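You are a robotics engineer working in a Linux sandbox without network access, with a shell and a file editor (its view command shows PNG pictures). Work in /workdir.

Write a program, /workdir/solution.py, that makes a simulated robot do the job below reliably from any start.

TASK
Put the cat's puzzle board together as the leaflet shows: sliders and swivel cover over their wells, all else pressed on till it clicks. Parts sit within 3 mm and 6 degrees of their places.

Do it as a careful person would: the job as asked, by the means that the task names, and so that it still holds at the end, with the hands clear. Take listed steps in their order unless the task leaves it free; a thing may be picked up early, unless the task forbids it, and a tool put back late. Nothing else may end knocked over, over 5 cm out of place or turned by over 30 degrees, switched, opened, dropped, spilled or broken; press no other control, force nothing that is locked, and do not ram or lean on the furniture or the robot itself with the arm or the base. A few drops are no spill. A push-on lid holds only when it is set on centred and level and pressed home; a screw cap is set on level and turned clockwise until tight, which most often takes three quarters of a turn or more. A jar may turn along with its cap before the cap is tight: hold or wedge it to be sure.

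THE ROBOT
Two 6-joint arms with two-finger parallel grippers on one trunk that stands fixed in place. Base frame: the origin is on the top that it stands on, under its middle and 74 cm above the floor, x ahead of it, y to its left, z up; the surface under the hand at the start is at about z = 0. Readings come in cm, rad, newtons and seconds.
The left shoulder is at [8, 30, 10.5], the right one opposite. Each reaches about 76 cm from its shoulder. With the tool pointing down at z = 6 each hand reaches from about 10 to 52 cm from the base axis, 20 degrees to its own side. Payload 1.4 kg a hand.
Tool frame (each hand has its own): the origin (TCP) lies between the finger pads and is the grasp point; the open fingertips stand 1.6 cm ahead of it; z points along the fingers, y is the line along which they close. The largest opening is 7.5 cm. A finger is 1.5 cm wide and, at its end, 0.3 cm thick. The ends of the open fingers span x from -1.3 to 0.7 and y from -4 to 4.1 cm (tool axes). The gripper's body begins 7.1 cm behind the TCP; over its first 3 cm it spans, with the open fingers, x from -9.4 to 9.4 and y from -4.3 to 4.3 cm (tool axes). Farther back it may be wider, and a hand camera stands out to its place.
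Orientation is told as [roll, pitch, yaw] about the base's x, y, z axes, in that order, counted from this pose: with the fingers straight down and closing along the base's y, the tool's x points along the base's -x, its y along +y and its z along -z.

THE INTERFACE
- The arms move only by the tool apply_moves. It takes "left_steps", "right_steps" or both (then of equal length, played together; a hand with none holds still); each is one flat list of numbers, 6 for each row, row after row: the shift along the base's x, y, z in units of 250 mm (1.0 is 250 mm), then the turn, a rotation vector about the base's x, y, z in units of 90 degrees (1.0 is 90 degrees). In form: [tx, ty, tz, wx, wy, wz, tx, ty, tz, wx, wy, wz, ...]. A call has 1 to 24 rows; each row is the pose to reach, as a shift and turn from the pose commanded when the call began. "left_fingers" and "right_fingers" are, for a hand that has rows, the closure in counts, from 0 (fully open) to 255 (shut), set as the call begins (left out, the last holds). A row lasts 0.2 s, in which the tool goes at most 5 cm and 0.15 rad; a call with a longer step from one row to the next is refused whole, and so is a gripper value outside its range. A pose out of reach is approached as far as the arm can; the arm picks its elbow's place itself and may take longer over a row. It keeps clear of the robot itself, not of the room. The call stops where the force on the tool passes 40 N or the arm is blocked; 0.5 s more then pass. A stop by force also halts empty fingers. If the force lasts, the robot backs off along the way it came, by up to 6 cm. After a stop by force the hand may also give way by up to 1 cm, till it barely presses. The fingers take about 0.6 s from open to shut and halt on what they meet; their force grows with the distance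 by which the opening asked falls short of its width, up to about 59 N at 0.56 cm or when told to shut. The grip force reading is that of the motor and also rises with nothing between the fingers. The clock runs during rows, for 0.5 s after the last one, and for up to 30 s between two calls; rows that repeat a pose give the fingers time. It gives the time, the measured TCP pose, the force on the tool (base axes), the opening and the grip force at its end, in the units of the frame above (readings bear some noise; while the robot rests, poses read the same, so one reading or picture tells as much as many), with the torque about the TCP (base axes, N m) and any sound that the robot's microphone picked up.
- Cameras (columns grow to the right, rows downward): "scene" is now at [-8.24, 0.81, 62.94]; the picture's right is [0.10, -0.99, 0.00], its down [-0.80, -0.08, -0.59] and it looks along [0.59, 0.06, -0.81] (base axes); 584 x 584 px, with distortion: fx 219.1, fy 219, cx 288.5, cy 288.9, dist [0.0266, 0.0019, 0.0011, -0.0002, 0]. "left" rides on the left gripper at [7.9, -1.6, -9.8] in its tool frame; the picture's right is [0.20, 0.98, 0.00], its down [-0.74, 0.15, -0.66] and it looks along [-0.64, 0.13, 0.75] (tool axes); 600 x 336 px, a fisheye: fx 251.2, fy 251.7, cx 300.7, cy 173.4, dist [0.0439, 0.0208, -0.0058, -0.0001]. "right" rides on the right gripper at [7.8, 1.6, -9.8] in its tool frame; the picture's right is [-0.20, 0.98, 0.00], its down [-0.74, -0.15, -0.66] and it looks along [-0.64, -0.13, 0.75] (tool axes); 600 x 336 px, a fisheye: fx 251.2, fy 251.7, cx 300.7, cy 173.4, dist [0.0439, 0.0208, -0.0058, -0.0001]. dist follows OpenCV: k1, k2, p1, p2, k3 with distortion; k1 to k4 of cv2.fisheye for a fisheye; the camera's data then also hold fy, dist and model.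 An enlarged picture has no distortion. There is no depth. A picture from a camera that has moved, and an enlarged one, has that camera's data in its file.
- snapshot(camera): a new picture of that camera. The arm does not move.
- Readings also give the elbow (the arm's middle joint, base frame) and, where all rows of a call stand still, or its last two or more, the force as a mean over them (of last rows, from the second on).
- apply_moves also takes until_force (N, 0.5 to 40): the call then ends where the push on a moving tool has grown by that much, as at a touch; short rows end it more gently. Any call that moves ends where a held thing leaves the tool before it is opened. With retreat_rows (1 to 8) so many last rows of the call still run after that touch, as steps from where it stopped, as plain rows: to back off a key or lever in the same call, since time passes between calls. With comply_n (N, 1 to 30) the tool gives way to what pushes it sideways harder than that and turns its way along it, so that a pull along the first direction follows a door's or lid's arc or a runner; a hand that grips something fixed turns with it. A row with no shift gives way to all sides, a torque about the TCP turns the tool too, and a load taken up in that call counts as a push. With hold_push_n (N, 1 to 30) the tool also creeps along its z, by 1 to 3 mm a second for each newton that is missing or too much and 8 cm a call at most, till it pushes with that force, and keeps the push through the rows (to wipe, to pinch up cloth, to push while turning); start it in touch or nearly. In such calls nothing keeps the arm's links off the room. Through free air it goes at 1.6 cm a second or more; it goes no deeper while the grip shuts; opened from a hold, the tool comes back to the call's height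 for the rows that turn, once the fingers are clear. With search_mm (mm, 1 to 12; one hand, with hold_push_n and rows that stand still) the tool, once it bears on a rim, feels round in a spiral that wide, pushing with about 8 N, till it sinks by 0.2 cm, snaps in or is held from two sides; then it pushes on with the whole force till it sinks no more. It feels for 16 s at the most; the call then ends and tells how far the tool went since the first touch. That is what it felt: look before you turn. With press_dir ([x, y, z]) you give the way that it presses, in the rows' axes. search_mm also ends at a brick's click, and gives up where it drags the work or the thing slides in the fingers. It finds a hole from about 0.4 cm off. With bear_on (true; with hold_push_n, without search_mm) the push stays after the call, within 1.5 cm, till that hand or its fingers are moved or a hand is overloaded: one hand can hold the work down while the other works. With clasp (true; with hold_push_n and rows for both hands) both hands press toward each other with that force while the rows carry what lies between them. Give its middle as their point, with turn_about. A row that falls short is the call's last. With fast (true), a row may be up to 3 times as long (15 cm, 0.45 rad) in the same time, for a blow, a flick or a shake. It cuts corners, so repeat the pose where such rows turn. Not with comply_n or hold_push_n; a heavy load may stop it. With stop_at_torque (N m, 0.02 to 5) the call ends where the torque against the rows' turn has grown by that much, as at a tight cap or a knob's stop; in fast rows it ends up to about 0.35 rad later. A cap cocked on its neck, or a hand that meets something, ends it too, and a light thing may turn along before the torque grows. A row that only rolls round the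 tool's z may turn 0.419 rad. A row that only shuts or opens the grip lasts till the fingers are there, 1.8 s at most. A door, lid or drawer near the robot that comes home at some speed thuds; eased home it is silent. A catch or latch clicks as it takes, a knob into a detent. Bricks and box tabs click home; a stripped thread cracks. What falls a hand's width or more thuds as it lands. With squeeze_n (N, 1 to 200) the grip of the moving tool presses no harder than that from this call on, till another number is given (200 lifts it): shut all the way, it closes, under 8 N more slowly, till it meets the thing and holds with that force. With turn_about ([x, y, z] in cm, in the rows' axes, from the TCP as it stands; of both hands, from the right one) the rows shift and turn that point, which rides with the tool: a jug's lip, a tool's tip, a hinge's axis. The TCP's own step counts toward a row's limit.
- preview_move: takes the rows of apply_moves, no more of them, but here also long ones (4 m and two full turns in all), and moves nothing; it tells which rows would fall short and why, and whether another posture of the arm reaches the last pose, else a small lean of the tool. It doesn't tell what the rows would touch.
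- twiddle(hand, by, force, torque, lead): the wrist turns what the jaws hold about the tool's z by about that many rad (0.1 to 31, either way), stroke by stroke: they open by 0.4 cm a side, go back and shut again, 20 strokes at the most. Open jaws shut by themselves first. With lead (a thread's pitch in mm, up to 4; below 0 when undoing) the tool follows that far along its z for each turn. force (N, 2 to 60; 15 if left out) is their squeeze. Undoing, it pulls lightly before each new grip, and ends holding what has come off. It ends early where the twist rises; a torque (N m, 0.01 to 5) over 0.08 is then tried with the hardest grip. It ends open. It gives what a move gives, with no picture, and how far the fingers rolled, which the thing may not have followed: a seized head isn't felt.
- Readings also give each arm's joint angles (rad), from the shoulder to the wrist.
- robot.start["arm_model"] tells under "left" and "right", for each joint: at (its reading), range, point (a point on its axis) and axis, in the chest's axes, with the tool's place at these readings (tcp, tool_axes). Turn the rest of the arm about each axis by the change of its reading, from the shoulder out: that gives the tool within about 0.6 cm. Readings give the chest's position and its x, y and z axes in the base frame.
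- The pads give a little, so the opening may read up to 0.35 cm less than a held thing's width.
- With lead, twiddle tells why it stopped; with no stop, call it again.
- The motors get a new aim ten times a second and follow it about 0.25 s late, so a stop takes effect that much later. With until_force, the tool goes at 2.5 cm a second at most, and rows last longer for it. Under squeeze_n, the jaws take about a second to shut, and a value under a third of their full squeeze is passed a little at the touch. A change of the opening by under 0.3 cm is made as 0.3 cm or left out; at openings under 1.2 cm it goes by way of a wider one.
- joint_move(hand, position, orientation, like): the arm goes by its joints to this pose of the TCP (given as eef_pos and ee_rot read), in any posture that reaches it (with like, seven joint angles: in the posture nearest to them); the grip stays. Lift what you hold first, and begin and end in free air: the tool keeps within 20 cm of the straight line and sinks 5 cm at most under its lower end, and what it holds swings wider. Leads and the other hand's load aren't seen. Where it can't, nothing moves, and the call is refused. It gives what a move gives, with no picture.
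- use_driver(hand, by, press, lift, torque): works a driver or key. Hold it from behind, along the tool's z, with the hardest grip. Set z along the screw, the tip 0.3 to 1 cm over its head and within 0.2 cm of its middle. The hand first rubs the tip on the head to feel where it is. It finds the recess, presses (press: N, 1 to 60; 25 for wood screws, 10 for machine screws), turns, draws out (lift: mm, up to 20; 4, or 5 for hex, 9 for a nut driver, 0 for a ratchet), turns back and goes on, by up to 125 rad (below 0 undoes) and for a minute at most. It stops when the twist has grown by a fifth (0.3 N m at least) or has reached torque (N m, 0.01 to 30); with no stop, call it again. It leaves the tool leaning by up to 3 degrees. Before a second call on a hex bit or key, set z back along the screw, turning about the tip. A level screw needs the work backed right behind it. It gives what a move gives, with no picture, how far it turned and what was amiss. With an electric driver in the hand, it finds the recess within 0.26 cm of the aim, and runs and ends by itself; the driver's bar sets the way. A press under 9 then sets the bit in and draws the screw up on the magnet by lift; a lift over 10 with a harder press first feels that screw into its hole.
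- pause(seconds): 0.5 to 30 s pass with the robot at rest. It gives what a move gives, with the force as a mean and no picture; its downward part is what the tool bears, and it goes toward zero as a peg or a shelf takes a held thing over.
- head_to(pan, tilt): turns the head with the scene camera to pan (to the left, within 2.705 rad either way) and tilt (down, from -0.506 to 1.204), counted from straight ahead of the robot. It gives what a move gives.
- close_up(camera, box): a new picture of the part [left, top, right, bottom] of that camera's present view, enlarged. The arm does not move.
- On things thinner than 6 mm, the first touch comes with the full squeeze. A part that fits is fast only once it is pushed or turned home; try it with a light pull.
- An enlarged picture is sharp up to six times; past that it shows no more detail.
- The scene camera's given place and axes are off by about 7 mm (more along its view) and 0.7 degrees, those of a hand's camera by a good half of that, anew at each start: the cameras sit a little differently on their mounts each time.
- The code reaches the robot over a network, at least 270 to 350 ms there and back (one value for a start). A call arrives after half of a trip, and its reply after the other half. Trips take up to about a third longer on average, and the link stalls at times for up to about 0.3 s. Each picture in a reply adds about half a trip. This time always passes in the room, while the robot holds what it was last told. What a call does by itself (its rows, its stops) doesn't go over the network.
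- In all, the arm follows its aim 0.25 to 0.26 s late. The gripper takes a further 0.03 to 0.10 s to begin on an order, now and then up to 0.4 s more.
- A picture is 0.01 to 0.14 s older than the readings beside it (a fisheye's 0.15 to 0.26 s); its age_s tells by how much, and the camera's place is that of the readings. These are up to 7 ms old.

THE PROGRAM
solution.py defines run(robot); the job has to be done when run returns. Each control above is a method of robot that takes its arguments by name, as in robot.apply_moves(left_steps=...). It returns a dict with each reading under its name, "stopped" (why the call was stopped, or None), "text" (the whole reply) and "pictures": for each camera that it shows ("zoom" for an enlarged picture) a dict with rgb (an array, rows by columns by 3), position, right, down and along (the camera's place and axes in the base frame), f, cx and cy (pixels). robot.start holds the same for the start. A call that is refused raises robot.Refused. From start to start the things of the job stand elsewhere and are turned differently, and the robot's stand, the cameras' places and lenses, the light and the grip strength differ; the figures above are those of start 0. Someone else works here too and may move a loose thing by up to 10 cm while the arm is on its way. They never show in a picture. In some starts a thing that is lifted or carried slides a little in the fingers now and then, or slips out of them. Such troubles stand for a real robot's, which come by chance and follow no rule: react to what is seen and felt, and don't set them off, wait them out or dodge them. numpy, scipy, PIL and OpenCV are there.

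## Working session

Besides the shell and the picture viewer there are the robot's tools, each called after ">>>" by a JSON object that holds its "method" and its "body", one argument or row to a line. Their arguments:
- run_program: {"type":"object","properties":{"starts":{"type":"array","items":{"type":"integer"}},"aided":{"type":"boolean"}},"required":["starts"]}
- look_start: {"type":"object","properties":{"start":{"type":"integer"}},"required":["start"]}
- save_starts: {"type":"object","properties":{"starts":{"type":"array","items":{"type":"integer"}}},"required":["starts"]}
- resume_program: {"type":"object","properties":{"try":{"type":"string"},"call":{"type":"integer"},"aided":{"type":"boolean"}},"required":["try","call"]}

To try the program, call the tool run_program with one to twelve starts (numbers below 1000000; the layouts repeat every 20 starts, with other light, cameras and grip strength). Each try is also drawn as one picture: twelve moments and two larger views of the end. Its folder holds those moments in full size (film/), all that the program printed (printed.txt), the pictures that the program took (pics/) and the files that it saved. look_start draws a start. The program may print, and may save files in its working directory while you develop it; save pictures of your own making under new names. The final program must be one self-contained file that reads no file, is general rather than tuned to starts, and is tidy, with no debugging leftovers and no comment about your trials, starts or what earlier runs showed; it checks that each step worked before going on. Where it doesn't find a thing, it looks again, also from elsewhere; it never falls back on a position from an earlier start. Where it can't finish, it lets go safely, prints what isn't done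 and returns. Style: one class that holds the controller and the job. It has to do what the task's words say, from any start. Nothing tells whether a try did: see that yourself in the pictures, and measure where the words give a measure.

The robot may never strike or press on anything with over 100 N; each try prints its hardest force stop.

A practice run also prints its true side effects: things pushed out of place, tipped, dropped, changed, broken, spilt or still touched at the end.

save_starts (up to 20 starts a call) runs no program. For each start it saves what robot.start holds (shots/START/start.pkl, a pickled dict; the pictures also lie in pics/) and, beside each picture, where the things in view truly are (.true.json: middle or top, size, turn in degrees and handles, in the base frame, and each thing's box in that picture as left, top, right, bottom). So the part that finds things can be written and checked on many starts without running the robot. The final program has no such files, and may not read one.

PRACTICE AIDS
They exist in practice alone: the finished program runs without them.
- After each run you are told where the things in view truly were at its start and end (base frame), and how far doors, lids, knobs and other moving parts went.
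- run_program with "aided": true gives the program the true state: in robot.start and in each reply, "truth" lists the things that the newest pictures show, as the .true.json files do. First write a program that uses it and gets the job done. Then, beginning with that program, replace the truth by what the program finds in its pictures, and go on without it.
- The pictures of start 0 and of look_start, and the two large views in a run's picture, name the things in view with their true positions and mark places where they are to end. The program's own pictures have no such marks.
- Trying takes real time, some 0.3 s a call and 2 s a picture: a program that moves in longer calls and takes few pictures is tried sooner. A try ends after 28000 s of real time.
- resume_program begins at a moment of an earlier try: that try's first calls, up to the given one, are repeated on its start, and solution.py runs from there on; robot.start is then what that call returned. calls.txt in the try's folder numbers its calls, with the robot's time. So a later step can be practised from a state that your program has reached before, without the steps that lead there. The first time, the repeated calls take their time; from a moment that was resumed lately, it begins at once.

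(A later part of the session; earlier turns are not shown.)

```bash
cd /workdir && cat dims.py ba4.py kin.py exp_head.py vis0.py
```

```text
# dev: parametrised shapes for measuring
exec(open('/workdir/src/a_geom.py').read());exec(open('/workdir/src/c_vis.py').read())
def rounded(hx,hy,r,z):
    a=np.linspace(0,np.pi/2,7)
    return np.vstack([np.c_[sx*(hx-r)+r*np.cos(a+k*np.pi/2),sy*(hy-r)+r*np.sin(a+k*np.pi/2),0*a+z] for k,(sx,sy) in enumerate(((1,1),(-1,1),(-1,-1),(1,-1)))])
PB=dict(H=1.8,fil=.3,cr=2.4,rr=2.46,wr=1.58,ti=2.27,to=2.62,th=.55,l0=.55,l1=.8,li=1.75,le=-3.2,tl=-15.5,tr=1.47,tw=.35,
        fu=11.7,fv=5.4,fx=2.87,fy=3.82,fw=.3,fh=.55,sr=.8,sh=1.0,pu=-2.,pv=.4,pr=.5,ph=1.1,nu=13.8,nv=-7.2,nr=.35,nh=2.2)
def base(p):
    p=Record(**p)
    slab=np.vstack([rounded(17-d,11.5-d,p.cr-d,z) for d,z in((p.fil,0),(.3*p.fil,-.3*p.fil),(0,-p.fil),(0,-p.H+p.fil),(p.fil,-p.H))])
    c=-6.8
    B=[box(p.tl-p.tw,p.tr+p.tw,c+p.ti,c+p.to,0,p.th),box(p.tl-p.tw,p.tr+p.tw,c-p.to,c-p.ti,0,p.th),box(p.tl-p.tw,p.tl,c-p.to,c+p.to,0,p.th),box(p.tr,p.tr+p.tw,c-p.to,c+p.to,0,p.th),
       box(p.tl-p.tw,p.le,c+p.li,c+p.to,p.l0,p.l1),box(p.tl-p.tw,p.le,c-p.to,c-p.li,p.l0,p.l1)]
    x0,x1,y0,y1=p.fu-p.fx,p.fu+p.fx,p.fv-p.fy,p.fv+p.fy;w=p.fw
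    B+=[box(x0-w,x0,y0-w,y1+w,0,p.fh),box(x1,x1+w,y0-w,y1+w,0,p.fh),box(x0-w,x1+w,y0-w,y0,0,p.fh),box(x0-w,x1+w,y1,y1+w,0,p.fh)]
    st=lambda r,h,at:lathe([(r,0),(r,h-.12),(r-.12,h)],at,20)
    S=[st(p.sr,p.sh,(u,7.2)) for u in(-12.5,-5.5,1.5)]+[st(p.pr,p.ph,(p.pu+k,p.pv)) for k in(-7,0,7)]+[st(p.nr,p.nh,(p.nu,p.nv))]
    L=[(b[4:],LIGHT) for b in B]+[(circle(p.rr,0,(u,7.2),48),RING) for u in(-12.5,-5.5,1.5)]+[(circle(p.wr,0,a),HOLE) for a in((-12.8,-6.8),(-6.8,-6.8),(9.2,-7.2))]
    return solid([slab]+B+S,L,'white',DARK,-.4)
def knob(r,ch,z0,at=(0,0),h=3.): return lathe([(r,z0),(r,h-ch),(r-ch,h)],at)
def slider(p):
    p=Record(**p);pl=box(-p.a,p.a,-p.a,p.a,0,p.t);return solid([pl,knob(p.r,p.ch,p.t,h=p.h)],[(pl[4:],LIGHT),(circle(p.r,p.h-p.ch),LIGHT)],'green',DARK)
def cover(p):
    p=Record(**p);top=np.vstack([circle(p.R,p.t,(-p.d,0),48),circle(p.r0,p.t)])
    return solid([np.vstack([top,top*[1,1,0]]),knob(p.r,p.ch,p.t,(-p.dk,0),p.h),lathe([(p.r1,p.t),(p.r1,p.hh)])],[(circle(p.rh,p.hh),HOLE),(circle(p.r1,p.hh),LIGHT),(circle(p.r,p.h-p.ch,(-p.dk,0)),LIGHT)],'yellow',DARK)
def block(p):
    p=Record(**p);b=box(-p.a,p.a,-p.a,p.a,0,p.h);return solid([b],[(b[4:],CREASE)],'red')
def pot(col):
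    def f(p):
        p=Record(**p);return solid([lathe([(p.r0-p.ch,0),(p.r0,p.ch),(p.r1,p.h)],n=48)],[(circle(p.r1,p.h,n=48),LIGHT),(circle(p.ri,p.h,n=48),HOLE),(circle(p.rh,0),HOLE)],col)
    return f
def peg(p):
    p=Record(**p);return solid([lathe([(p.r0,0),(p.r1,p.h1),(p.r2,p.h-.25),(p.r3,p.h)])],[(circle(p.rh,0),HOLE)],'purple')
def cap(p):
    p=Record(**p);return solid([lathe([(p.r,0),(p.r,p.h-p.ch),(p.r-p.cw,p.h)])],[],'black')
def tunnel(p):
    p=Record(**p);a=np.linspace(0,np.pi,17)
    arc=lambda r:np.r_[[[r,0]],np.c_[r*np.cos(a),p.h-p.R+r*np.sin(a)],[[-r,0]]]
    o,i=arc(p.R),arc(p.R-p.w);ex=lambda q,y:np.c_[q[:,0],np.full(len(q),y),q[:,1]]
    P=[]
    for k0,k1 in((0,1),(1,5),(5,9),(9,13),(13,17),(17,18)):
        q=np.r_[o[k0:k1+1],i[[k0,k1]]];P.append(np.r_[ex(q,-p.L),ex(q,p.L)])
    return solid(P,[(ex(i,y),HOLE) for y in(-p.L,p.L)][:0],'blue')
SH={'green_slider':(slider,dict(a=2.2,t=.35,r=.8,ch=.2,h=3.)),'yellow_swivel_cover':(cover,dict(R=2.25,d=4.6,r0=1.05,t=.35,r=.8,ch=.2,dk=4.6,h=3.,r1=1.,hh=1.,rh=.4)),
 'red_stop_block':(block,dict(a=2.2,h=2.2)),'blue_tunnel':(tunnel,dict(R=2.8,h=5.4,w=.3,L=3.75)),'black_pin_cap':(cap,dict(r=1.03,h=2.,ch=.3,cw=.3)),
 'purple_peg':(peg,dict(r0=1.03,r1=.72,h1=4.5,r2=.52,r3=.15,h=5.2,rh=.55)),
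 'teal_treat_pot':(pot('teal'),dict(r0=2.2,r1=2.3,ch=.1,ri=2.05,rh=.85,h=6.)),'yellow_treat_pot':(pot('yellow'),dict(r0=2.2,r1=2.3,ch=.1,ri=2.05,rh=.85,h=4.7)),'orange_treat_pot':(pot('orange'),dict(r0=2.2,r1=2.3,ch=.1,ri=2.05,rh=.85,h=3.4))}
PF=dict(z0=1.6,x0=.6,x1=-.5,t0=.25,z1=-.6,x2=.65,x3=-2.2,t1=.6,z2=-6.3,x4=.7,x5=-7.,t2=2.8)
def fingers(p,w):
    p=Record(**p);P=[]
    tip=np.r_[oblong(p.x1,p.x0,0,p.t0,p.z0),oblong(p.x3,p.x2,0,p.t1,p.z1)];root=np.r_[tip[4:],oblong(p.x5,p.x4,0,p.t2,p.z2)]
    return solid([(q+[0,w/2,0])*[1,s,1] for s in(-1,1) for q in(tip,root)],[],'black')
def up(v):
    return Record(image=cv2.GaussianBlur(v.rgb.astype('f'),(0,0),.7),T=v.T.copy(),Tread=v.T,f=v.f,centre=v.c,dist=v.dist,model=v.model,tag=v.tag,cam=v.cam,r=v.r,rgb=v.rgb)
def overlay(v,shape,T,others=(),im=None,count=200):
    im=np.ascontiguousarray(np.clip(v.image,0,255).astype(np.uint8)[...,::-1]) if im is None else im;e=trace(v,shape,T,others,count)
    for p,k in zip(e.uv,e.kind):cv2.circle(im,(int(p[0]*16),int(p[1]*16)),14,[(255,0,255),(0,0,255),(0,255,0),(255,0,0),(0,255,255),(255,255,0)][k],-1,cv2.LINE_AA,4)
    return im
def adjust(make,par,items,fixed=(),sig=.15,win=.12,rounds=4,soft=.1,others=lambda v:[]):
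    """items: list of Record(views,T,cov); joint fit of the dimensions and the poses"""
    keys=[k for k in par if k not in fixed];p0=dict(par)
    for it in range(rounds):
        n=len(keys);N=n+6*len(items);H=np.zeros((N,N));g=np.zeros(N);res=[]
        for m,item in enumerate(items):
            arg=getattr(item,'arg',());sh=make(par,*arg);dV=np.stack([(make({**par,k:par[k]+1e-3},*arg).points-sh.points)/1e-3 for k in keys],-1)
            for v in item.views:
                e=trace(v,sh,item.T,others(v),300)
                if len(e.P)<5:continue
                off,st=find_edges(v,e,sh.colour,np.maximum(1.5,np.where(e.kind>HOLE,min(win,soft),win)*(1.5-it/rounds)*e.scale))
                i,j,b=e.source;dP=dV[i]*b[...,None]+dV[j]*(1-b[...,None]);Jp=np.einsum('ni,nij->nj',e.normal,e.rate)
                Jf=np.zeros((len(off),N));Jf[:,:n]=np.einsum('nj,njk->nk',Jp[:,:3]@item.T[:3,:3],dP);Jf[:,n+6*m:n+6*m+6]=Jp
                noise=np.hypot(.3,.015*e.scale);w=st*(st>.15)/noise**2/(1+(off/noise/2)**2);H+=Jf.T@(Jf*w[:,None]);g+=Jf.T@(w*off);res+=list(off[st>.15]/e.scale[st>.15])
            s=slice(n+6*m,n+6*m+6);ic=np.linalg.inv(item.cov);H[s,s]+=ic;g[s]-=ic@twist_to(item.T0,item.T)
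        H[:n,:n]+=np.eye(n)/sig**2;g[:n]-=np.array([par[k]-p0[k] for k in keys])/sig**2
        d=np.linalg.solve(H,g)
        for k,x in zip(keys,d):par[k]+=x
        for m,item in enumerate(items):item.T=moved(item.T,d[n+6*m:n+6*m+6])
    print({k:round(float(x),2) for k,x in par.items()},'res %.3f'%np.median(np.abs(res)))
import pickle,ast
from mont import mont
from dims import *
np.set_printoptions(precision=2,suppress=True,linewidth=170)
V=pickle.load(open('V6.pkl','rb'));tr=ast.literal_eval(open('runs/006_start6/printed.txt').readline())
ims=[]
for name,(make,par) in SH.items():
    items=[];sh=make(par)
    for t in tr:
        if t['name'].replace(' ','_')!=name:continue
        vs=[v for v in V if str(t['centre']) in v.tag];best=None
        for az in range(0,360,30):
            for yaw in ([t['yaw']] if t['tilt']<45 else [0]):
                R=turn(np.array([np.cos(az*DEG),np.sin(az*DEG),0])*t['tilt']*DEG)@turn(Z*yaw*DEG)
                T=pose(R,t['centre']-R@sh.middle);cov=spread(.3,6);sc=0
                for v in vs:
                    r=fit(v,sh,T,cov,(),reach=.5,count=120);T=r.T;cov=r.cov+spread(.25,2);sc+=r.match
                if best is None or sc>best[0]:best=(sc,T)
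            if t['tilt']<3:break
        items.append(Record(views=vs,T=best[1],T0=best[1],cov=spread(.3,5),t=t))
    # every view gets its own pose, tied softly to the common one
    solo=[]
    for it in items:
        for v in it.views:
            r=fit(v,sh,it.T,spread(.3,1.5),(),rough_fit(v,sh,it.T,spread(.25,1.5),()),reach=.3);solo.append(Record(views=[v],T=r.T,T0=r.T,cov=spread(.3,1.5)))
    print(name);adjust(make,par,solo,fixed=['h','a','L','d','dk'],win=.2,rounds=8);sh=make(par)
    for it in solo:print('    ',it.views[0].tag[-18:],apply(it.T,[sh.middle])[0],round(angle(it.T[:3,2],Z)/DEG,1))
    ims+=[overlay(s.views[0],sh,s.T) for s in solo[:2]]
mont(ims,'v/b.png',6,.52);pickle.dump({k:p for k,(m,p) in SH.items()},open('SH.pkl','wb'))
import numpy as np
from scipy.spatial.transform import Rotation as Rot
DOWN=np.diag([-1.,1.,-1.])
def rotv(v): return Rot.from_rotvec(v).as_matrix()
def logr(R): return Rot.from_matrix(R).as_rotvec()
def pose(R=np.eye(3),p=(0,0,0)):
    T=np.eye(4);T[:3,:3]=R;T[:3,3]=p;return T
def inv(T): return pose(T[:3,:3].T,-T[:3,:3].T@T[:3,3])
def read_pose(r,h): return pose(Rot.from_euler('xyz',r[h+'_ee_rot']).as_matrix()@DOWN,r[h+'_eef_pos'])
def rx(a): return rotv([np.radians(a),0,0])
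def ry(a): return rotv([0,np.radians(a),0])
def rz(a): return rotv([0,0,np.radians(a)])
J=[0,1,3,4,5,6]
class Arm:
    def __init__(s,start,h):
        m=start['arm_model'][h]; c=np.array(start['chest position'])
        s.at=np.array(m['at'])[J]; s.rng=np.array(m['range'])[J]; s.pt=np.array(m['point'])[J]+c
        s.ax=np.array(m['axis'])[J]; s.ax/=np.linalg.norm(s.ax,axis=1)[:,None]
        u,_,v=np.linalg.svd(np.array(m['tool_axes']).T)
        s.T0=pose(u@v,np.array(m['tcp'])+c)
    def chain(s,q):
        T=np.eye(4);P=[];A=[]
        for i in range(6):
            P.append(T[:3,:3]@s.pt[i]+T[:3,3]);A.append(T[:3,:3]@s.ax[i])
            R=rotv(s.ax[i]*(q[i]-s.at[i]));T=T@pose(R,s.pt[i]-R@s.pt[i])
        return T@s.T0,np.array(P),np.array(A)
    def fk(s,q): return s.chain(q)[0]
    def ik(s,T,q=None,it=60):
        q=(s.at if q is None else q).copy()
        for k in range(it):
            F,P,A=s.chain(q)
            e=np.r_[T[:3,3]-F[:3,3],20*logr(T[:3,:3]@F[:3,:3].T)]
            if np.linalg.norm(e)<0.01:break
            Jm=np.vstack([np.cross(A,F[:3,3]-P).T,20*A.T])
            d=Jm.T@np.linalg.solve(Jm@Jm.T+0.5*np.eye(6),e)
            d*=min(1,0.4/np.abs(d).max())
            q=np.clip(q+d,s.rng[:,0],s.rng[:,1])
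        return q,np.linalg.norm(e)
def rows_to(T0,T1,step=3.0,astep=0.12,extra=0):
    dp=T1[:3,3]-T0[:3,3];w=logr(T1[:3,:3]@T0[:3,:3].T)
    n=int(max(1,np.ceil(max(np.linalg.norm(dp)/step,np.linalg.norm(w)/astep))))
    return [np.r_[dp*min(1,k/n)/25,w*min(1,k/n)/(np.pi/2)] for k in range(1,n+1+extra)]
import pickle, time
class X:
    def __init__(s,robot):
        s.robot=robot;s.r=robot.start;s.arm={h:Arm(robot.start,h) for h in('left','right')}
        s.cmd={h:read_pose(s.r,h) for h in s.arm};s.log=[]
    def rec(s,tag,r):
        s.log.append((tag,{k:v for k,v in r.items() if k!='pictures'},{k:{a:b for a,b in v.items() if a!='rgb'} for k,v in r.get('pictures',{}).items()}))
        pickle.dump(s.log,open('log.pkl','wb'))
        return r
    def go(s,h,T,step=3.0,astep=0.12,extra=0,tag='',**kw):
        while True:
            rows=rows_to(s.cmd[h],T,step,astep,extra)
            part=rows[:24]
            t=time.time()
            r=s.robot.apply_moves(**{h+'_steps':[float(x) for x in np.ravel(part)]},**kw)
            s.r=s.rec('go '+tag,r)
            l=part[-1];s.cmd[h]=pose(rotv(l[3:]*np.pi/2)@s.cmd[h][:3,:3],s.cmd[h][:3,3]+l[:3]*25)
            M=read_pose(r,h)
            print(tag,'t',r['t'],'err',np.round(M[:3,3]-s.cmd[h][:3,3],2),np.round(np.degrees(logr(M[:3,:3]@s.cmd[h][:3,:3].T)),1),'F',r[h+'_force'],'w',r[h+'_gripper_width'],r['stopped'],list(r.get('pictures',{})),'%.1fs'%(time.time()-t))
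            if len(rows)<=24 or r['stopped']:return r
    def zoom(s,cam,box,tag=''):
        return s.rec('zoom '+cam+' '+tag,s.robot.close_up(camera=cam,box=[int(b) for b in box]))
    def snap(s,cam,tag=''):
        return s.rec('snap '+cam+' '+tag,s.robot.snapshot(camera=cam))
    def scene_box(s,p,half):
        c=s.robot.start['pictures']['scene'];d=np.array(p)-c['position']
        u=c['cx']+c['f']*(d@c['right'])/(d@c['along']);v=c['cy']+c['f']*(d@c['down'])/(d@c['along'])
        return [u-half,v-half,u+half,v+half]
import cv2, json, pickle, glob, os, numpy as np
from types import SimpleNamespace as NS
from kin import *
np.set_printoptions(precision=2,suppress=True,linewidth=170)
def make_view(pic):
    R=np.column_stack([pic['right'],pic['down'],pic['along']]);u,_,v=np.linalg.svd(R)
    return NS(rgb=pic['rgb'],T=pose(u@v,pic['position']),f=np.array([pic['f'],pic.get('fy',pic['f'])]),c=np.array([pic['cx'],pic['cy']]),dist=pic.get('dist'),model=pic.get('model'))
def load_pic(p):
    p=p[:-4] if p.endswith('.png') else p
    c=json.load(open(p+'.json'));c['rgb']=cv2.imread(p+'.png')[...,::-1].copy();return c
def tf(T,P): return P@T[:3,:3].T+T[:3,3]
def project(v,C):
    if v.model=='fisheye':
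        r=np.hypot(C[:,0],C[:,1])+1e-9;t=np.arctan2(r,C[:,2]);k=v.dist
        xy=C[:,:2]*(t*(1+t**2*(k[0]+t**2*(k[1]+t**2*(k[2]+t**2*k[3]))))/r)[:,None]
    else:
        xy=C[:,:2]/np.maximum(C[:,2:],1e-3)
        if v.model:
            k1,k2,p1,p2,k3=v.dist;x,y=xy.T;r=x*x+y*y;g=1+r*(k1+r*(k2+r*k3))
            xy=np.c_[x*g+2*p1*x*y+p2*(r+2*x*x),y*g+p1*(r+2*y*y)+2*p2*x*y]
    return xy*v.f+v.c
def twist(x): return pose(rotv(x[3:]),x[:3])
def sample(im,uv):
    return cv2.remap(im,uv[...,0].astype('f'),uv[...,1].astype('f'),cv2.INTER_LINEAR,borderMode=cv2.BORDER_REPLICATE)
def rectify(v,TCB,u0,u1,v0,v1,s=40,z=0):
    u,w=np.meshgrid(np.arange(u0,u1,1/s),np.arange(v1,v0,-1/s))
    uv=project(v,tf(TCB,np.c_[u.ravel(),w.ravel(),np.full(u.size,z)])).reshape(*u.shape,2)
    return cv2.remap(v.rgb,uv[...,0].astype('f'),uv[...,1].astype('f'),cv2.INTER_CUBIC)
def run_views(d):
    log=pickle.load(open(d+'/log.pkl','rb'));files=sorted(f for f in glob.glob(d+'/pics/*.png') if not os.path.basename(f).startswith('000'))
    out=[];last=None;k=0
    for tag,r,p in log:
        if p:
            v=make_view(load_pic(files[k]));v.file=files[k];k+=1;v.cam=tag.split()[1];v.r=last;v.tag=tag;v.reply=r;out.append(v)
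        elif 'left_eef_pos' in r:last=r
    return out
```

```bash
cd /workdir && cat ba3.py e4.py survey.py && sed -i "s/keys=\[k for k in par if k not in fixed\];p0=dict(par)/keys=[k for k in par if k not in fixed] or list(par)[:1];p0=dict(par)/" dims.py && time OMP_NUM_THREADS=1 python3 ba4.py
```

```text
import vis0,pickle,ast
from mont import mont
from dims import *
from scipy.optimize import least_squares
PB.update(H=1.8,fil=.17,cr=2.5,rr=2.47,wr=1.58,ti=2.27,to=2.64,th=.55,l0=.55,l1=.8,li=1.76,le=-3.19,tl=-15.6,tr=1.5,tw=.37,fu=11.7,fv=5.3,fx=2.86,fy=3.8,fw=.3,fh=.5,sr=.79,sh=1.05,pu=-2,pv=.4,pr=.48,ph=1.16,nu=13.8,nv=-7.2,nr=.38,nh=2.2)
V=[up(v) for v in vis0.run_views('runs/005_start14')];_,TC=pickle.load(open('ba1.pkl','rb'))
items=[]
for v,T in zip(V,TC):
    T[:3,3]*=1.0034;v.T=np.eye(4);v.tool=inv(v.Tread)@vis0.read_pose(v.r,v.cam)
    if not v.model or len(items)<14:items.append(Record(views=[v],T=T,T0=T,cov=spread(.02,.05)))
F=fingers(PF,7.5)
adjust(base,PB,items,fixed=[k for k in PB if k not in('fu','fv','fh')],win=.2,rounds=4,soft=.2,others=lambda v:[(F,v.tool,.5)])
adjust(base,PB,items,fixed=[k for k in PB if k not in('fu','fv','fh','fx','fy','fw')],win=.08,rounds=3,others=lambda v:[(F,v.tool,.5)])
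B=base(PB)
ims=[]
for it in [i for i in items if not i.views[0].model]:
    v=it.views[0];p=pixels(v,apply(it.T,[[11.7,5,0]]))[0].astype(int)
    if 40<p[0]<560 and 40<p[1]<560:
        im=cv2.copyMakeBorder(overlay(v,B,it.T,[(F,v.tool,.3)],count=600),130,130,130,130,0);ims.append(im[p[1]:p[1]+260,p[0]:p[0]+260])
mont(ims[:4],'v/a.png',4,1.7)
pickle.dump(PB,open('PB.pkl','wb'))
# ---- parts, start 6
V=[up(v) for v in vis0.run_views('runs/006_start6')];st=pickle.load(open('shots/6/start.pkl','rb'))
TB=pose(turn(-Z*np.pi/2),[34.9,3.2,1.8])
for h in('right','left'):
    a=vis0.Arm(st,h);obs=[]
    for v in V:
        if v.cam!=h:continue
        v.q=np.array(v.r[h+'_joint angles'])[vis0.J];v.tool=vis0.read_pose(v.r,h)
        if 'base' in v.tag:
            o=[(F,v.tool,.7)];cov=spread(1.,2.5);T=rough_fit(v,B,TB,cov,o);r=fit(v,B,TB,cov,o,T)
            print(h,r.match,r.creases,twist_to(TB,r.T));obs.append((v,TB@inv(r.T)@v.T))
    def cam(v,x):return pose(turn(x[15:]),x[12:15])@a.fk(v.q+x[:6])@inv(a.fk(v.q))@v.Tread@pose(turn(x[9:12]),x[6:9])
    s=least_squares(lambda x:np.r_[np.concatenate([twist_to(cam(v,x),T)/[.04,.04,.04,.002,.002,.002] for v,T in obs]),x/np.r_[[.025]*6,[.3]*3,[.008]*3,[.4]*3,[.008]*3]],np.zeros(18))
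    print(s.x,s.fun[:24])
    for v in V:
        if v.cam==h:v.T=cam(v,s.x)
pickle.dump(V,open('V6.pkl','wb'))
def run(robot):
    x=X(robot);rng=np.random.default_rng(2)
    tr=robot.start['truth'];print(tr)
    B=np.array([t['centre'] for t in tr if t['name']=='cat puzzle base'][0])
    for h,sg in(('right',-1),('left',1)):
        home=x.cmd[h].copy();q=x.arm[h].at
        def aim(target,dist,want):
            best=None
            for k in range(300):
                b=np.degrees(np.arctan2(target[1]-30*sg,target[0]-6))
                R=rz(b)@ry(-rng.uniform(-5,30))@rx(rng.uniform(-15,15))@rz(want+rng.uniform(-30,30)*(1+k/100))@DOWN
                d=R@(np.array([-.64,-.13*-sg*-1,.75])*0+[-.40,0.13*sg,.9]);d/=np.linalg.norm(d)
                cam=np.array(target)-d*dist;T=pose(R,cam-R@[7.9,-1.6*sg,-9.8])
                if T[2,3]<9.5 or (T@[-9.4,0,-7,1])[0]>55 or T[0,3]>53:continue
                q1,e=x.arm[h].ik(T,q)
                if e<.05 and abs(q1[5])<1.9:return T
        for k,(off,roll) in enumerate([((-3,sg*6,0),0),((3,sg*3,0),50),((0,0,0),-50),((-4,sg*9,0),-20)]):
            T=aim(B+off,21,roll)
            if T is not None:x.go(h,T,extra=2);x.snap(h,'base')
        for f in(128,200,255,0):
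            x.go(h,T,extra=4,**{h+'_fingers':f});x.zoom(h,[190,90,410,310],'fingers')
        for t in tr:
            if 'board' in t['name'] or 'puzzle' in t['name'] or (t['centre'][1]-B[1])*sg<0:continue
            for roll in(-45,45):
                T=aim(t['centre'],21,roll)
                if T is None:continue
                x.go(h,T,extra=2)
                u=300;v=95
                x.zoom(h,[u-55,v-55,u+55,v+55],t['name'].replace(' ','_')+' '+str(t['centre']))
        x.go(h,home)
import json, pickle, numpy as np, collections
D=collections.defaultdict(list)
for s in range(20):
    T={}
    t=json.load(open(f'shots/{s}/pics/000_scene.true.json'))['things']
    st=pickle.load(open(f'shots/{s}/start.pkl','rb'))
    for th in t: D[th['name']].append((s,th))
    print(s, st['left_eef_pos'], st['right_eef_pos'], st['head pan, tilt'], st['pictures']['scene']['position'], len(t))
for n in D:
    print(n, D[n][0][1]['size'], set(tuple(t['size']) for s,t in D[n]))
    print('   ', '; '.join(f"{s}:({t['centre'][0]},{t['centre'][1]},{t['centre'][2]}) y{t['yaw']:.0f} t{t['tilt']}" for s,t in D[n]))
green_slider
{'a': 2.2, 't': 0.31, 'r': 0.8, 'ch': 0.26, 'h': 3.0} res 0.007
     [40.3, -27.8, 2.3] [ 40.28 -28.21   2.13] 1.3
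     [40.3, -27.8, 2.3] [ 40.13 -27.73   2.19] 0.4
     [33.9, -29.0, 2.3] [ 33.78 -29.11   2.28] 2.1
     [33.9, -29.0, 2.3] [ 33.96 -29.07   2.28] 1.0
yellow_swivel_cover
{'R': 2.28, 'd': 4.6, 'r0': 1.04, 't': 0.45, 'r': 0.8, 'ch': 0.26, 'dk': 4.6, 'h': 3.0, 'r1': 1.05, 'hh': 1.16, 'rh': 0.43} res 0.005
     [27.6, -39.6, 2.1] [ 27.3  -39.59   2.32] 9.6
     [27.6, -39.6, 2.1] [ 27.23 -39.53   2.25] 9.7
red_stop_block
{'a': 2.25, 'h': 2.2} res 0.007
     [51.3, -17.7, 1.7] [ 51.87 -17.96   1.06] 18.5
     [51.3, -17.7, 1.7] [ 51.27 -17.2    1.12] 18.7
blue_tunnel
{'R': 2.85, 'h': 5.4, 'w': 0.46, 'L': 3.75} res 0.004
     [37.2, -38.7, 3.1] [ 37.09 -38.82   2.87] 9.1
     [37.2, -38.7, 3.1] [ 37.25 -38.66   2.93] 7.3
black_pin_cap
{'r': 1.04, 'h': 2.0, 'ch': 0.33, 'cw': 0.24} res 0.006
     [25.8, -30.6, 1.0] [ 25.78 -30.93   0.74] 91.6
     [25.8, -30.6, 1.0] [ 25.52 -30.58   1.19] 91.0
purple_peg
{'r0': 1.01, 'r1': 0.73, 'h1': 4.5, 'r2': 0.53, 'r3': 0.13, 'h': 5.2, 'rh': 0.56} res 0.017
      [46.4, 29.9, 1.7] [46.7  29.98  1.5 ] 89.6
      [46.4, 29.9, 1.7] [46.22 30.    2.52] 89.4
      [40.9, 38.3, 1.7] [41.3  38.58  1.51] 90.5
      [40.9, 38.3, 1.7] [40.77 38.51  2.52] 94.1
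      [34.1, 38.0, 1.7] [33.85 38.25  2.26] 92.6
      [34.1, 38.0, 1.7] [33.83 38.22  2.29] 95.0
teal_treat_pot
{'r0': 2.05, 'r1': 2.26, 'ch': 0.02, 'ri': 2.05, 'rh': 0.84, 'h': 6.0} res 0.009
      [36.6, 31.4, 3.0] [36.84 31.57  3.26] 87.9
      [36.6, 31.4, 3.0] [36.56 31.68  3.32] 88.5
yellow_treat_pot
{'r0': 2.13, 'r1': 2.33, 'ch': 0.18, 'ri': 2.08, 'rh': 0.85, 'h': 4.7} res 0.002
      [25.7, 32.8, 2.9] [25.43 33.25  3.48] 16.9
      [25.7, 32.8, 2.9] [25.28 33.02  3.4 ] 17.0
orange_treat_pot
{'r0': 2.13, 'r1': 2.34, 'ch': 0.07, 'ri': 2.09, 'rh': 0.85, 'h': 3.4} res 0.002
      [50.2, 42.0, 2.5] [49.8  42.4   3.22] 0.3
      [50.2, 42.0, 2.5] [49.92 42.41  3.29] 0.5
real	0m9.964s
user	0m9.410s
sys	0m0.444s
```

View /workdir/start0/pics/000_scene.png

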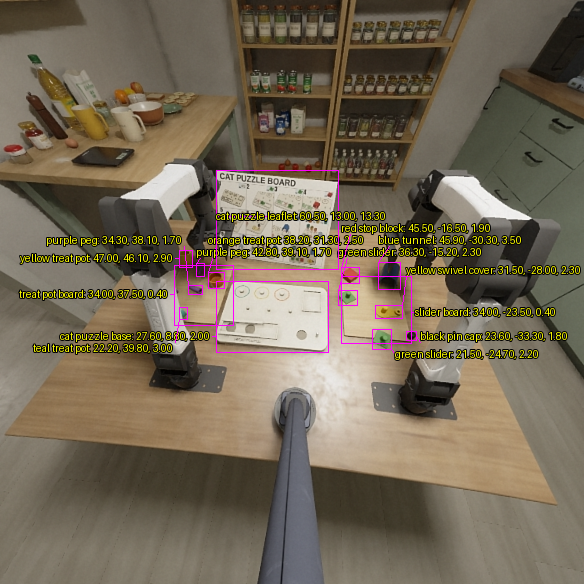

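View /workdir/v/b.png

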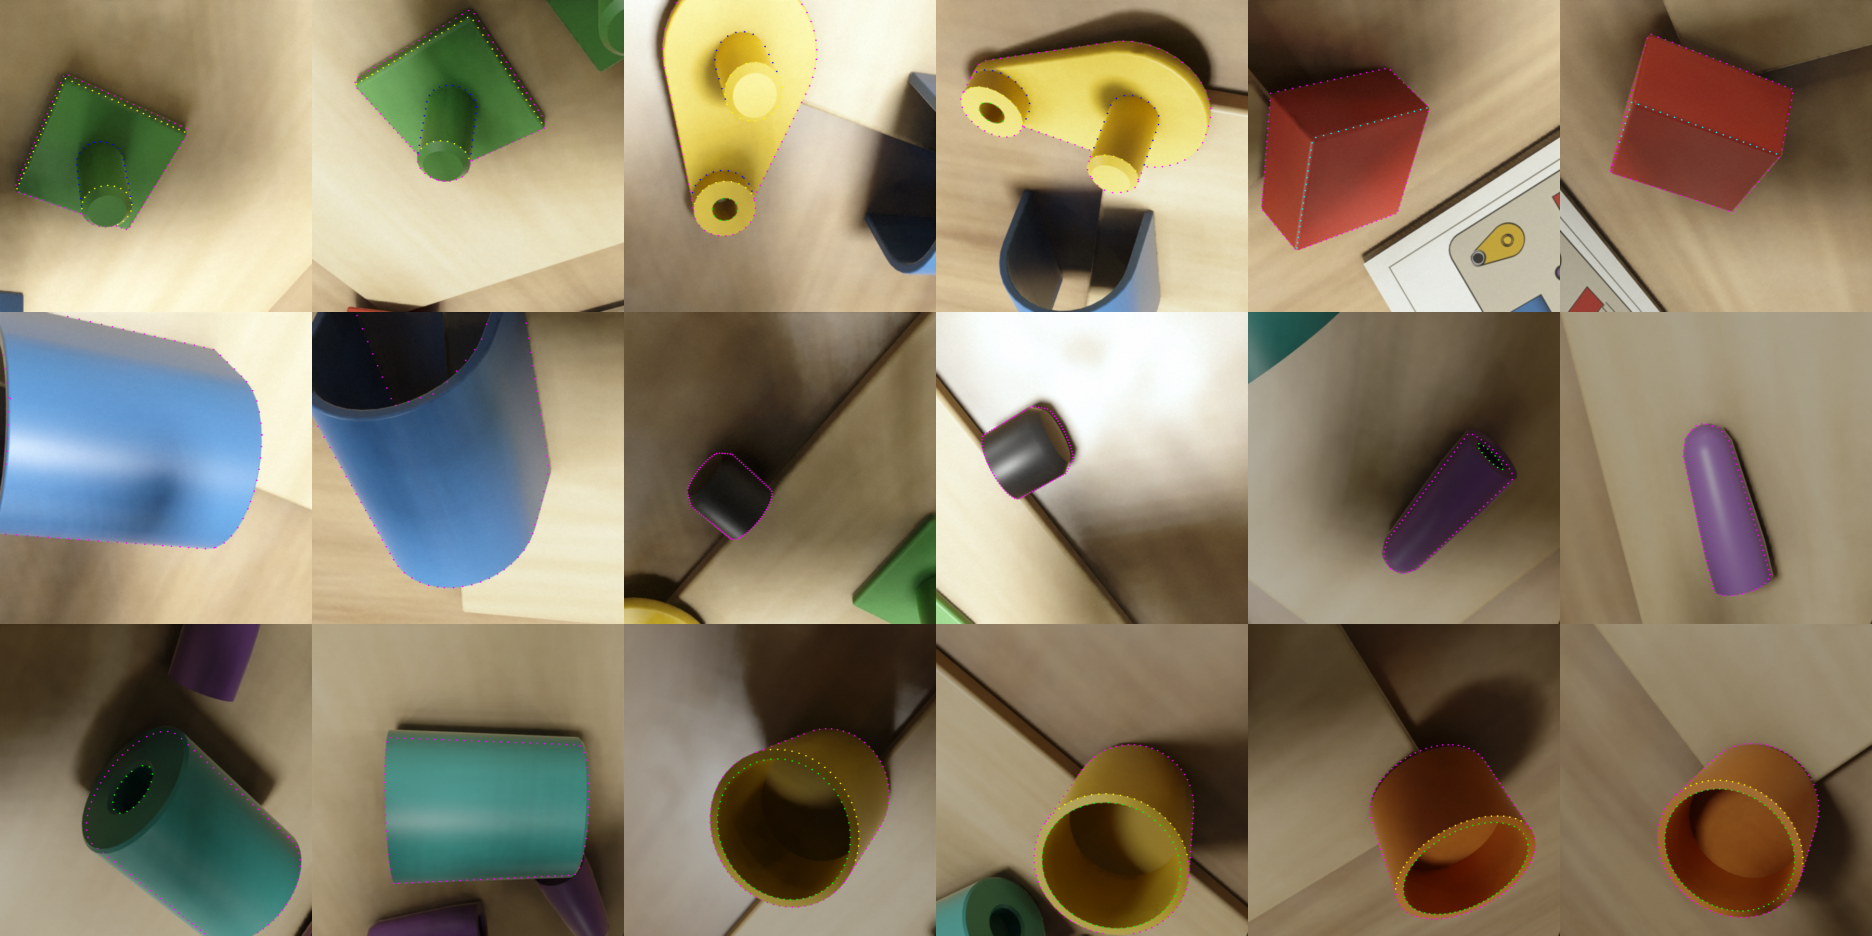

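```bash
cd /workdir && python3 survey.py | tail -26 | cut -c1-1500
```

```text
cat puzzle base [34.0, 23.0, 4.0] {(34.0, 23.0, 4.0)}
    0:(27.6,8.8,2.0) y-90 t0; 1:(28.8,8.3,2.0) y-91 t0; 2:(26.7,2.9,2.0) y-90 t0; 3:(36.8,-6.8,2.0) y-92 t0; 4:(39.8,6.7,2.0) y-90 t0; 5:(35.2,-7.7,2.0) y-89 t0; 6:(34.9,3.2,2.0) y-90 t0; 7:(28.1,12.3,2.0) y-87 t0; 8:(33.5,10.4,2.0) y-88 t0; 9:(37.3,6.7,2.0) y-95 t0; 10:(31.8,-2.9,2.0) y-94 t0; 11:(39.2,-2.6,2.0) y-96 t0; 12:(32.4,-3.2,2.0) y-90 t0; 13:(29.9,-4.7,2.0) y-88 t0; 14:(29.8,0.4,2.0) y-88 t0; 15:(33.2,1.6,2.0) y-93 t0; 16:(35.0,-3.0,2.0) y-90 t0; 17:(38.0,2.9,2.0) y-86 t0; 18:(29.1,-8.9,2.0) y-92 t0; 19:(32.1,2.9,2.0) y-93 t0
green slider [4.4, 4.4, 3.0] {(4.4, 4.4, 3.0)}
    0:(36.3,-15.2,2.3) y124 t0; 0:(21.5,-24.7,2.2) y-24 t17; 1:(46.6,-14.7,2.3) y167 t0; 1:(37.6,-19.5,2.3) y-18 t0; 2:(20.5,-22.5,2.3) y-90 t0; 2:(28.5,-22.5,2.3) y-90 t0; 3:(30.5,-32.5,2.3) y-90 t0; 3:(38.5,-32.5,2.3) y-90 t0; 4:(30.5,-17.5,2.3) y-90 t0; 4:(38.5,-17.5,2.3) y-90 t0; 5:(30.5,-32.5,2.3) y-90 t0; 5:(38.5,-32.5,2.3) y-90 t0; 6:(40.3,-27.8,2.3) y180 t0; 6:(33.9,-29.0,2.3) y-173 t0; 7:(25.5,-12.5,2.3) y-90 t0; 7:(33.5,-12.5,2.3) y-90 t0; 8:(29.6,-28.7,2.3) y172 t0; 8:(39.4,-13.9,2.3) y-92 t0; 9:(28.0,-24.1,2.3) y-107 t0; 9:(38.5,-17.5,2.3) y-90 t0; 10:(25.5,-27.5,2.3) y-90 t0; 10:(36.8,-29.1,2.3) y-157 t0; 11:(30.5,-27.5,2.3) y-90 t0; 11:(40.1,-25.2,2.3) y89 t0; 12:(25.5,-27.5,2.3) y-90 t0; 12:(33.5,-27.5,2.3) y-90 t0; 13:(20.8,-37.2,2.1) y-30 t12; 13:(33.5,-27.5,2.3) y-90 t0; 14:(20.5,-22.5,2.3) y-90 t0; 14:(28.5,-22.5,2.3) y-90 t0; 15:(30.5,-22.5,2.3) y-90 t0; 15:(38.5,-22.5,2.3) y-90 t0; 16:(30.5,-27.5,2.3) y-90 t0; 16:(38.5,-27.5,2.3) y-90 t0; 17:(30.5,-22.5,2.3) y-90 t0; 17:(38.5,-22.5,2.3) y-90 t0; 18:(25.5,-32.5,2.3) y-90 t0; 18:(33.5,-32.5,2.3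) y-90 t0; 19:(30.5,-22.5,2.3) y-90 t0; 19:(38.5,-22.5,2.3) y-90 t0
yellow swivel cover [7.9, 4.5, 3.0] {(7.9, 4.5, 3.0)}
    0:(31.5,-28.0,2.3) y-90 t0; 1:(36.4,-31.7,2.3) y135 t0; 2:(21.4,-30.3,2.3) y162 t0; 3:(28.8,-39.6,2.3) y-174 t0; 4:(34.5,-35.2,2.1) y-115 t9; 5:(35.6,-41.1,2.3) y-23 t0; 6:(27.6,-39.6,2.1) y-78 t10; 7:(32.2,-24.9,2.3) y-45 t0; 8:(37.0,-26.8,2.3) y99 t0; 9:(36.5,-28.0,2.3) y-90 t0; 10:(31.5,-38.0,2.3) y-90 t0; 11:(30.1,-42.7,2.3) y157 t0; 12:(26.2,-42.6,2.3) y-156 t0; 13:(31.8,-41.2,2.3) y-160 t0; 14:(26.5,-33.0,2.3) y-90 t0; 15:(27.6,-39.9,2.0) y-141 t12; 16:(37.3,-40.4,2.3) y-71 t0; 17:(37.6,-33.1,2.3) y82 t0; 18:(42.4,-34.7,2.3) y169 t0; 19:(38.3,-38.0,2.3) y-173 t0
teal treat pot [4.6, 4.8, 6.0] {(4.6, 4.8, 6.0)}
    0:(22.2,39.8,3.0) y-148 t91; 1:(11.4,43.3,2.3) y15 t88; 2:(29.0,27.5,3.8) y-90 t0; 3:(39.0,17.5,3.8) y-90 t0; 4:(24.2,44.6,2.3) y-177 t88; 5:(40.2,21.6,3.0) y49 t89; 6:(36.6,31.4,3.0) y163 t89; 7:(38.7,39.8,3.0) y152 t89; 8:(39.0,37.5,3.8) y-90 t0; 9:(37.8,36.6,3.0) y-40 t89; 10:(34.3,23.1,3.8) y-92 t0; 11:(38.5,31.3,3.0) y135 t89; 12:(33.6,27.1,3.0) y86 t89; 13:(40.3,38.2,2.9) y93 t72; 15:(39.8,28.5,3.8) y-90 t0; 16:(53.8,49.9,2.2) y-93 t88; 17:(41.1,34.5,3.0) y31 t89; 18:(34.0,17.5,3.8) y-90 t0; 19:(42.6,29.5,3.0) y-58 t89
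yellow treat pot [4.6, 4.8, 4.7] {(4.6, 4.8, 4.7)}
    0:(47.0,46.1,2.9) y-52 t20; 1:(36.1,39.1,3.2) y-168 t0; 2:(21.2,43.8,2.9) y44 t18; 3:(28.8,32.3,3.2) y98 t0; 4:(31.0,32.5,3.2) y-90 t0; 5:(39.8,30.0,3.2) y-122 t0; 6:(25.7,32.8,2.9) y5 t17; 7:(26.0,37.5,3.2) y-90 t0; 8:(30.7,40.7,3.2) y95 t0; 9:(25.8,36.6,2.9) y-145 t17; 10:(26.3,23.4,3.2) y-92 t0; 11:(27.1,26.9,3.2) y0 t0; 12:(26.0,22.5,3.2) y-90 t0; 13:(20.8,29.0,2.9) y52 t18; 14:(27.7,42.2,3.2) y164 t0; 15:(31.8,28.4,3.2) y-90 t0; 16:(25.6,26.8,2.8) y137 t16; 17:(30.1,30.6,3.2) y-113 t0; 18:(41.4,25.0,3.2) y177 t0; 19:(31.0,27.5,3.2) y-90 t0
orange treat pot [4.6, 4.8, 3.4] {(4.6, 4.8, 3.4)}
    0:(38.2,31.3,2.5) y75 t0; 1:(45.7,27.4,2.3) y-86 t19; 2:(39.4,33.7,2.5) y-179 t0; 3:(37.7,32.1,2.5) y-151 t0; 4:(42.7,48.4,2.3) y168 t18; 5:(29.8,33.7,2.2) y48 t16; 6:(50.2,42.0,2.5) y76 t1; 7:(32.2,49.3,2.5) y-115 t0; 8:(50.7,50.6,2.5) y-50 t0; 9:(47.0,32.5,2.5) y-90 t0; 10:(21.9,32.7,2.3) y-14 t20; 11:(51.9,24.5,2.3) y-90 t20; 12:(45.8,19.7,2.5) y88 t0; 13:(36.8,19.5,2.5) y-96 t0; 14:(40.4,25.3,2.5) y-146 t0; 15:(49.1,31.9,2.5) y-160 t0; 16:(48.8,18.7,2.5) y152 t0; 17:(43.5,25.5,2.5) y-52 t0; 18:(46.6,11.5,2.2) y145 t15; 19:(40.3,42.1,2.5) y-175 t0
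purple peg [2.1, 2.1, 5.2] {(2.1, 2.1, 5.2)}
    0:(33.1,46.0,1.7) y-34 t94; 0:(42.8,39.1,1.7) y-94 t94; 0:(34.3,38.1,1.7) y-12 t94; 1:(50.4,42.1,0.9) y158 t94; 1:(30.2,46.1,1.8) y-19 t94; 2:(38.7,40.2,1.7) y76 t94; 2:(28.1,38.0,1.7) y110 t94; 2:(22.7,33.9,1.7) y-44 t94; 3:(45.4,24.6,1.7) y44 t94; 3:(28.4,22.3,1.7) y-124 t94; 3:(45.4,30.6,1.7) y95 t94; 4:(34.6,44.7,1.7) y-161 t94; 4:(50.5,39.7,1.8) y166 t94; 4:(42.5,30.7,1.8) y-58 t94; 5:(41.0,14.6,1.7) y43 t94; 5:(48.3,23.3,1.8) y-163 t94; 5:(25.8,21.8,1.4) y-156 t79; 6:(46.4,29.9,1.7) y-83 t94; 6:(40.9,38.3,1.7) y1 t94; 6:(34.1,38.0,1.7) y102 t94; 7:(45.3,43.8,1.7) y-115 t94; 7:(22.8,46.8,1.7) y-104 t94; 7:(39.2,50.8,1.7) y-109 t94; 8:(32.5,56.3,1.0) y-92 t94; 8:(43.9,56.2,1.0) y-102 t94; 8:(35.8,44.6,1.7) y170 t94; 9:(54.7,37.0,1.0) y-176 t94; 9:(35.0,46.4,1.7) y-17 t94; 9:(42.9,46.2,1.7) y174 t95; 10:(39.9,19.8,1.7) y-170 t94; 10:(45.5,23.7,1.7) y-100 t94; 10:(31.3,35.5,1.8) y-162 t94; 11:(47.1,37.9,1.6) y129 t77; 11:(52.6,33.0,1.3) y-24 t108; 11:(38.8,36.6,1.7) y-153 t93; 12:(44.0,36.0,1.7) y158 t95; 12:(38.4,34.0,1.8) y-99 t94; 12:(32.7,37.0,1.7) y-159 t95; 13:(33.4,34.4,1.7) y92 t94; 13:(37.6,30.4,1.7) y98 t94; 13:(42.8,27.6,1.8) y-90 t94; 14:(31.3,20.5,1.0) y-124 t94; 14:(29.4,33.3,1.8) y-152 t94; 14:(36.1,40.1,1.8) y-87 t94; 15:(40.2,44.2,1.5) y50 t113; 15:(47.8,37.3,1.7) y-79 t94; 15:(21.6,36.6,1.0) y1 t94; 16:(25.9,36.6,0.9) y-152 t94; 16:(32.1,34.3,1.7) y47 t94; 16:(42.5,45.6,1.0) y66 t94; 17:(46.9,41.1,1.7) y-48 t94; 17:(39.2,41.9,1.7) y163 t94; 17:(29.2,41
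red stop block [4.4, 4.4, 2.2] {(4.4, 4.4, 2.2)}
    0:(45.5,-16.5,1.9) y-136 t0; 1:(46.9,-26.6,1.9) y101 t0; 2:(36.0,-21.1,1.9) y31 t0; 3:(47.0,-32.5,1.9) y-90 t0; 4:(49.3,-22.7,1.9) y154 t0; 5:(50.3,-31.4,1.9) y51 t0; 6:(51.3,-17.7,1.7) y140 t18; 7:(46.3,-9.7,1.9) y-132 t16; 8:(50.4,-15.8,1.9) y-157 t0; 9:(44.6,-19.8,1.9) y167 t0; 10:(24.2,-44.7,1.7) y163 t13; 11:(47.0,-27.5,1.9) y-90 t0; 12:(40.7,-28.0,1.9) y85 t0; 13:(43.3,-29.9,1.9) y160 t0; 14:(37.3,-24.5,1.9) y56 t0; 15:(45.5,-21.6,1.9) y100 t0; 16:(46.2,-25.2,1.9) y48 t0; 17:(44.7,-23.5,1.9) y20 t0; 18:(23.9,-47.2,1.9) y-66 t0; 19:(49.8,-26.1,1.9) y-112 t0
blue tunnel [5.6, 7.5, 5.4] {(5.6, 7.5, 5.4)}
    0:(45.9,-30.3,3.5) y71 t0; 1:(24.1,-34.1,3.2) y134 t7; 2:(38.2,-31.6,3.5) y-70 t0; 3:(50.2,-43.5,3.5) y-82 t0; 4:(44.8,-31.4,3.5) y-112 t0; 5:(49.9,-43.0,3.5) y38 t0; 6:(37.2,-38.7,3.1) y102 t9; 7:(44.9,-23.9,3.5) y47 t0; 8:(50.4,-28.9,3.1) y160 t9; 9:(51.7,-28.2,3.1) y-5 t9; 10:(42.5,-40.6,3.5) y-60 t0; 11:(51.4,-43.4,3.2) y-125 t7; 12:(46.3,-37.3,3.1) y151 t9; 13:(44.8,-40.5,3.5) y-137 t0; 14:(36.2,-39.6,3.1) y-64 t9; 15:(40.4,-39.4,3.1) y-62 t9; 16:(46.6,-44.5,3.4) y3 t11; 17:(47.6,-37.6,3.1) y79 t9; 18:(38.1,-46.0,3.5) y-135 t0; 19:(47.5,-34.5,3.5) y5 t0
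black pin cap [2.1, 2.1, 2.0] {(2.1, 2.1, 2.0)}
    0:(23.6,-33.3,1.8) y-69 t0; 1:(21.3,-24.8,1.0) y89 t0; 2:(19.9,-38.0,1.8) y-73 t0; 3:(39.2,-25.3,1.2) y88 t134; 4:(31.8,-25.2,1.8) y-77 t0; 5:(43.9,-34.4,1.8) y179 t0; 6:(25.8,-30.6,1.0) y82 t90; 7:(24.6,-28.0,1.8) y-111 t0; 8:(42.2,-29.1,1.8) y21 t0; 9:(41.1,-35.5,1.0) y180 t90; 10:(26.3,-34.5,1.8) y-174 t0; 11:(30.2,-35.2,1.8) y-93 t0; 12:(26.5,-36.1,1.8) y-37 t0; 13:(21.9,-44.9,1.0) y0 t90; 14:(36.0,-31.4,1.8) y104 t0; 15:(42.8,-27.6,1.8) y166 t0; 16:(28.7,-44.8,1.0) y178 t90; 17:(31.0,-35.2,1.8) y119 t0; 18:(23.6,-37.8,1.8) y12 t0; 19:(29.7,-30.4,1.8) y-136 t0
slider board [20.0, 24.0, 0.8] {(20.0, 24.0, 0.8)}
    0:(34.0,-23.5,0.4) y-90 t0; 1:(36.3,-23.8,0.4) y-90 t0; 2:(29.0,-28.5,0.4) y-90 t0; 3:(39.0,-38.5,0.4) y-90 t0; 4:(39.0,-23.5,0.4) y-90 t0; 5:(39.0,-38.5,0.4) y-90 t0; 6:(39.0,-28.5,0.4) y-90 t0; 7:(34.0,-18.5,0.4) y-90 t0; 8:(39.7,-19.9,0.4) y-92 t0; 9:(39.0,-23.5,0.4) y-90 t0; 10:(34.0,-33.5,0.4) y-90 t0; 11:(39.0,-33.5,0.4) y-90 t0; 12:(34.0,-33.5,0.4) y-90 t0; 13:(34.0,-33.5,0.4) y-90 t0; 14:(29.0,-28.5,0.4) y-90 t0; 15:(39.0,-28.5,0.4) y-90 t0; 16:(39.0,-33.5,0.4) y-90 t0; 17:(39.0,-28.5,0.4) y-90 t0; 18:(34.0,-38.5,0.4) y-90 t0; 19:(39.0,-28.5,0.4) y-90 t0
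treat pot board [20.0, 24.0, 0.8] {(20.0, 24.0, 0.8)}
    0:(34.0,37.5,0.4) y-90 t0; 1:(34.0,37.5,0.4) y-90 t0; 2:(29.0,32.5,0.4) y-90 t0; 3:(39.0,22.5,0.4) y-90 t0; 4:(39.0,37.5,0.4) y-90 t0; 5:(39.0,22.5,0.4) y-90 t0; 6:(39.0,32.5,0.4) y-90 t0; 7:(34.0,42.5,0.4) y-90 t0; 8:(39.0,42.5,0.4) y-90 t0; 9:(39.0,37.5,0.4) y-90 t0; 10:(34.5,28.1,0.4) y-92 t0; 11:(39.0,27.5,0.4) y-90 t0; 12:(34.0,27.5,0.4) y-90 t0; 13:(34.0,27.5,0.4) y-90 t0; 14:(29.0,32.5,0.4) y-90 t0; 15:(39.8,33.5,0.4) y-90 t0; 16:(39.0,27.5,0.4) y-90 t0; 17:(39.0,32.5,0.4) y-90 t0; 18:(34.0,22.5,0.4) y-90 t0; 19:(39.0,32.5,0.4) y-90 t0
cat puzzle leaflet [42.0, 19.3, 26.5] {(42.0, 19.3, 26.5)}
    0:(60.5,13.0,13.3) y-95 t0; 1:(61.1,7.5,13.3) y-90 t0; 2:(57.1,-1.9,13.3) y-89 t0; 3:(66.9,-9.9,13.3) y-88 t0; 5:(66.0,-4.7,13.3) y-87 t0; 6:(66.5,1.4,13.3) y-87 t0; 7:(60.7,9.2,13.3) y-90 t0; 9:(66.3,-2.1,13.3) y-89 t0; 10:(60.6,-5.5,13.3) y-92 t0; 11:(66.6,-2.7,13.3) y-92 t0; 12:(61.2,-4.7,13.3) y-92 t0; 13:(61.9,-2.0,13.3) y-90 t0; 14:(57.0,-1.6,13.3) y-91 t0; 15:(67.7,2.0,13.3) y-90 t0; 16:(65.4,-0.5,13.3) y-88 t0; 17:(66.9,5.5,13.3) y-90 t0; 18:(61.2,-7.0,13.3) y-89 t0; 19:(66.6,2.3,13.3) y-93 t0
```

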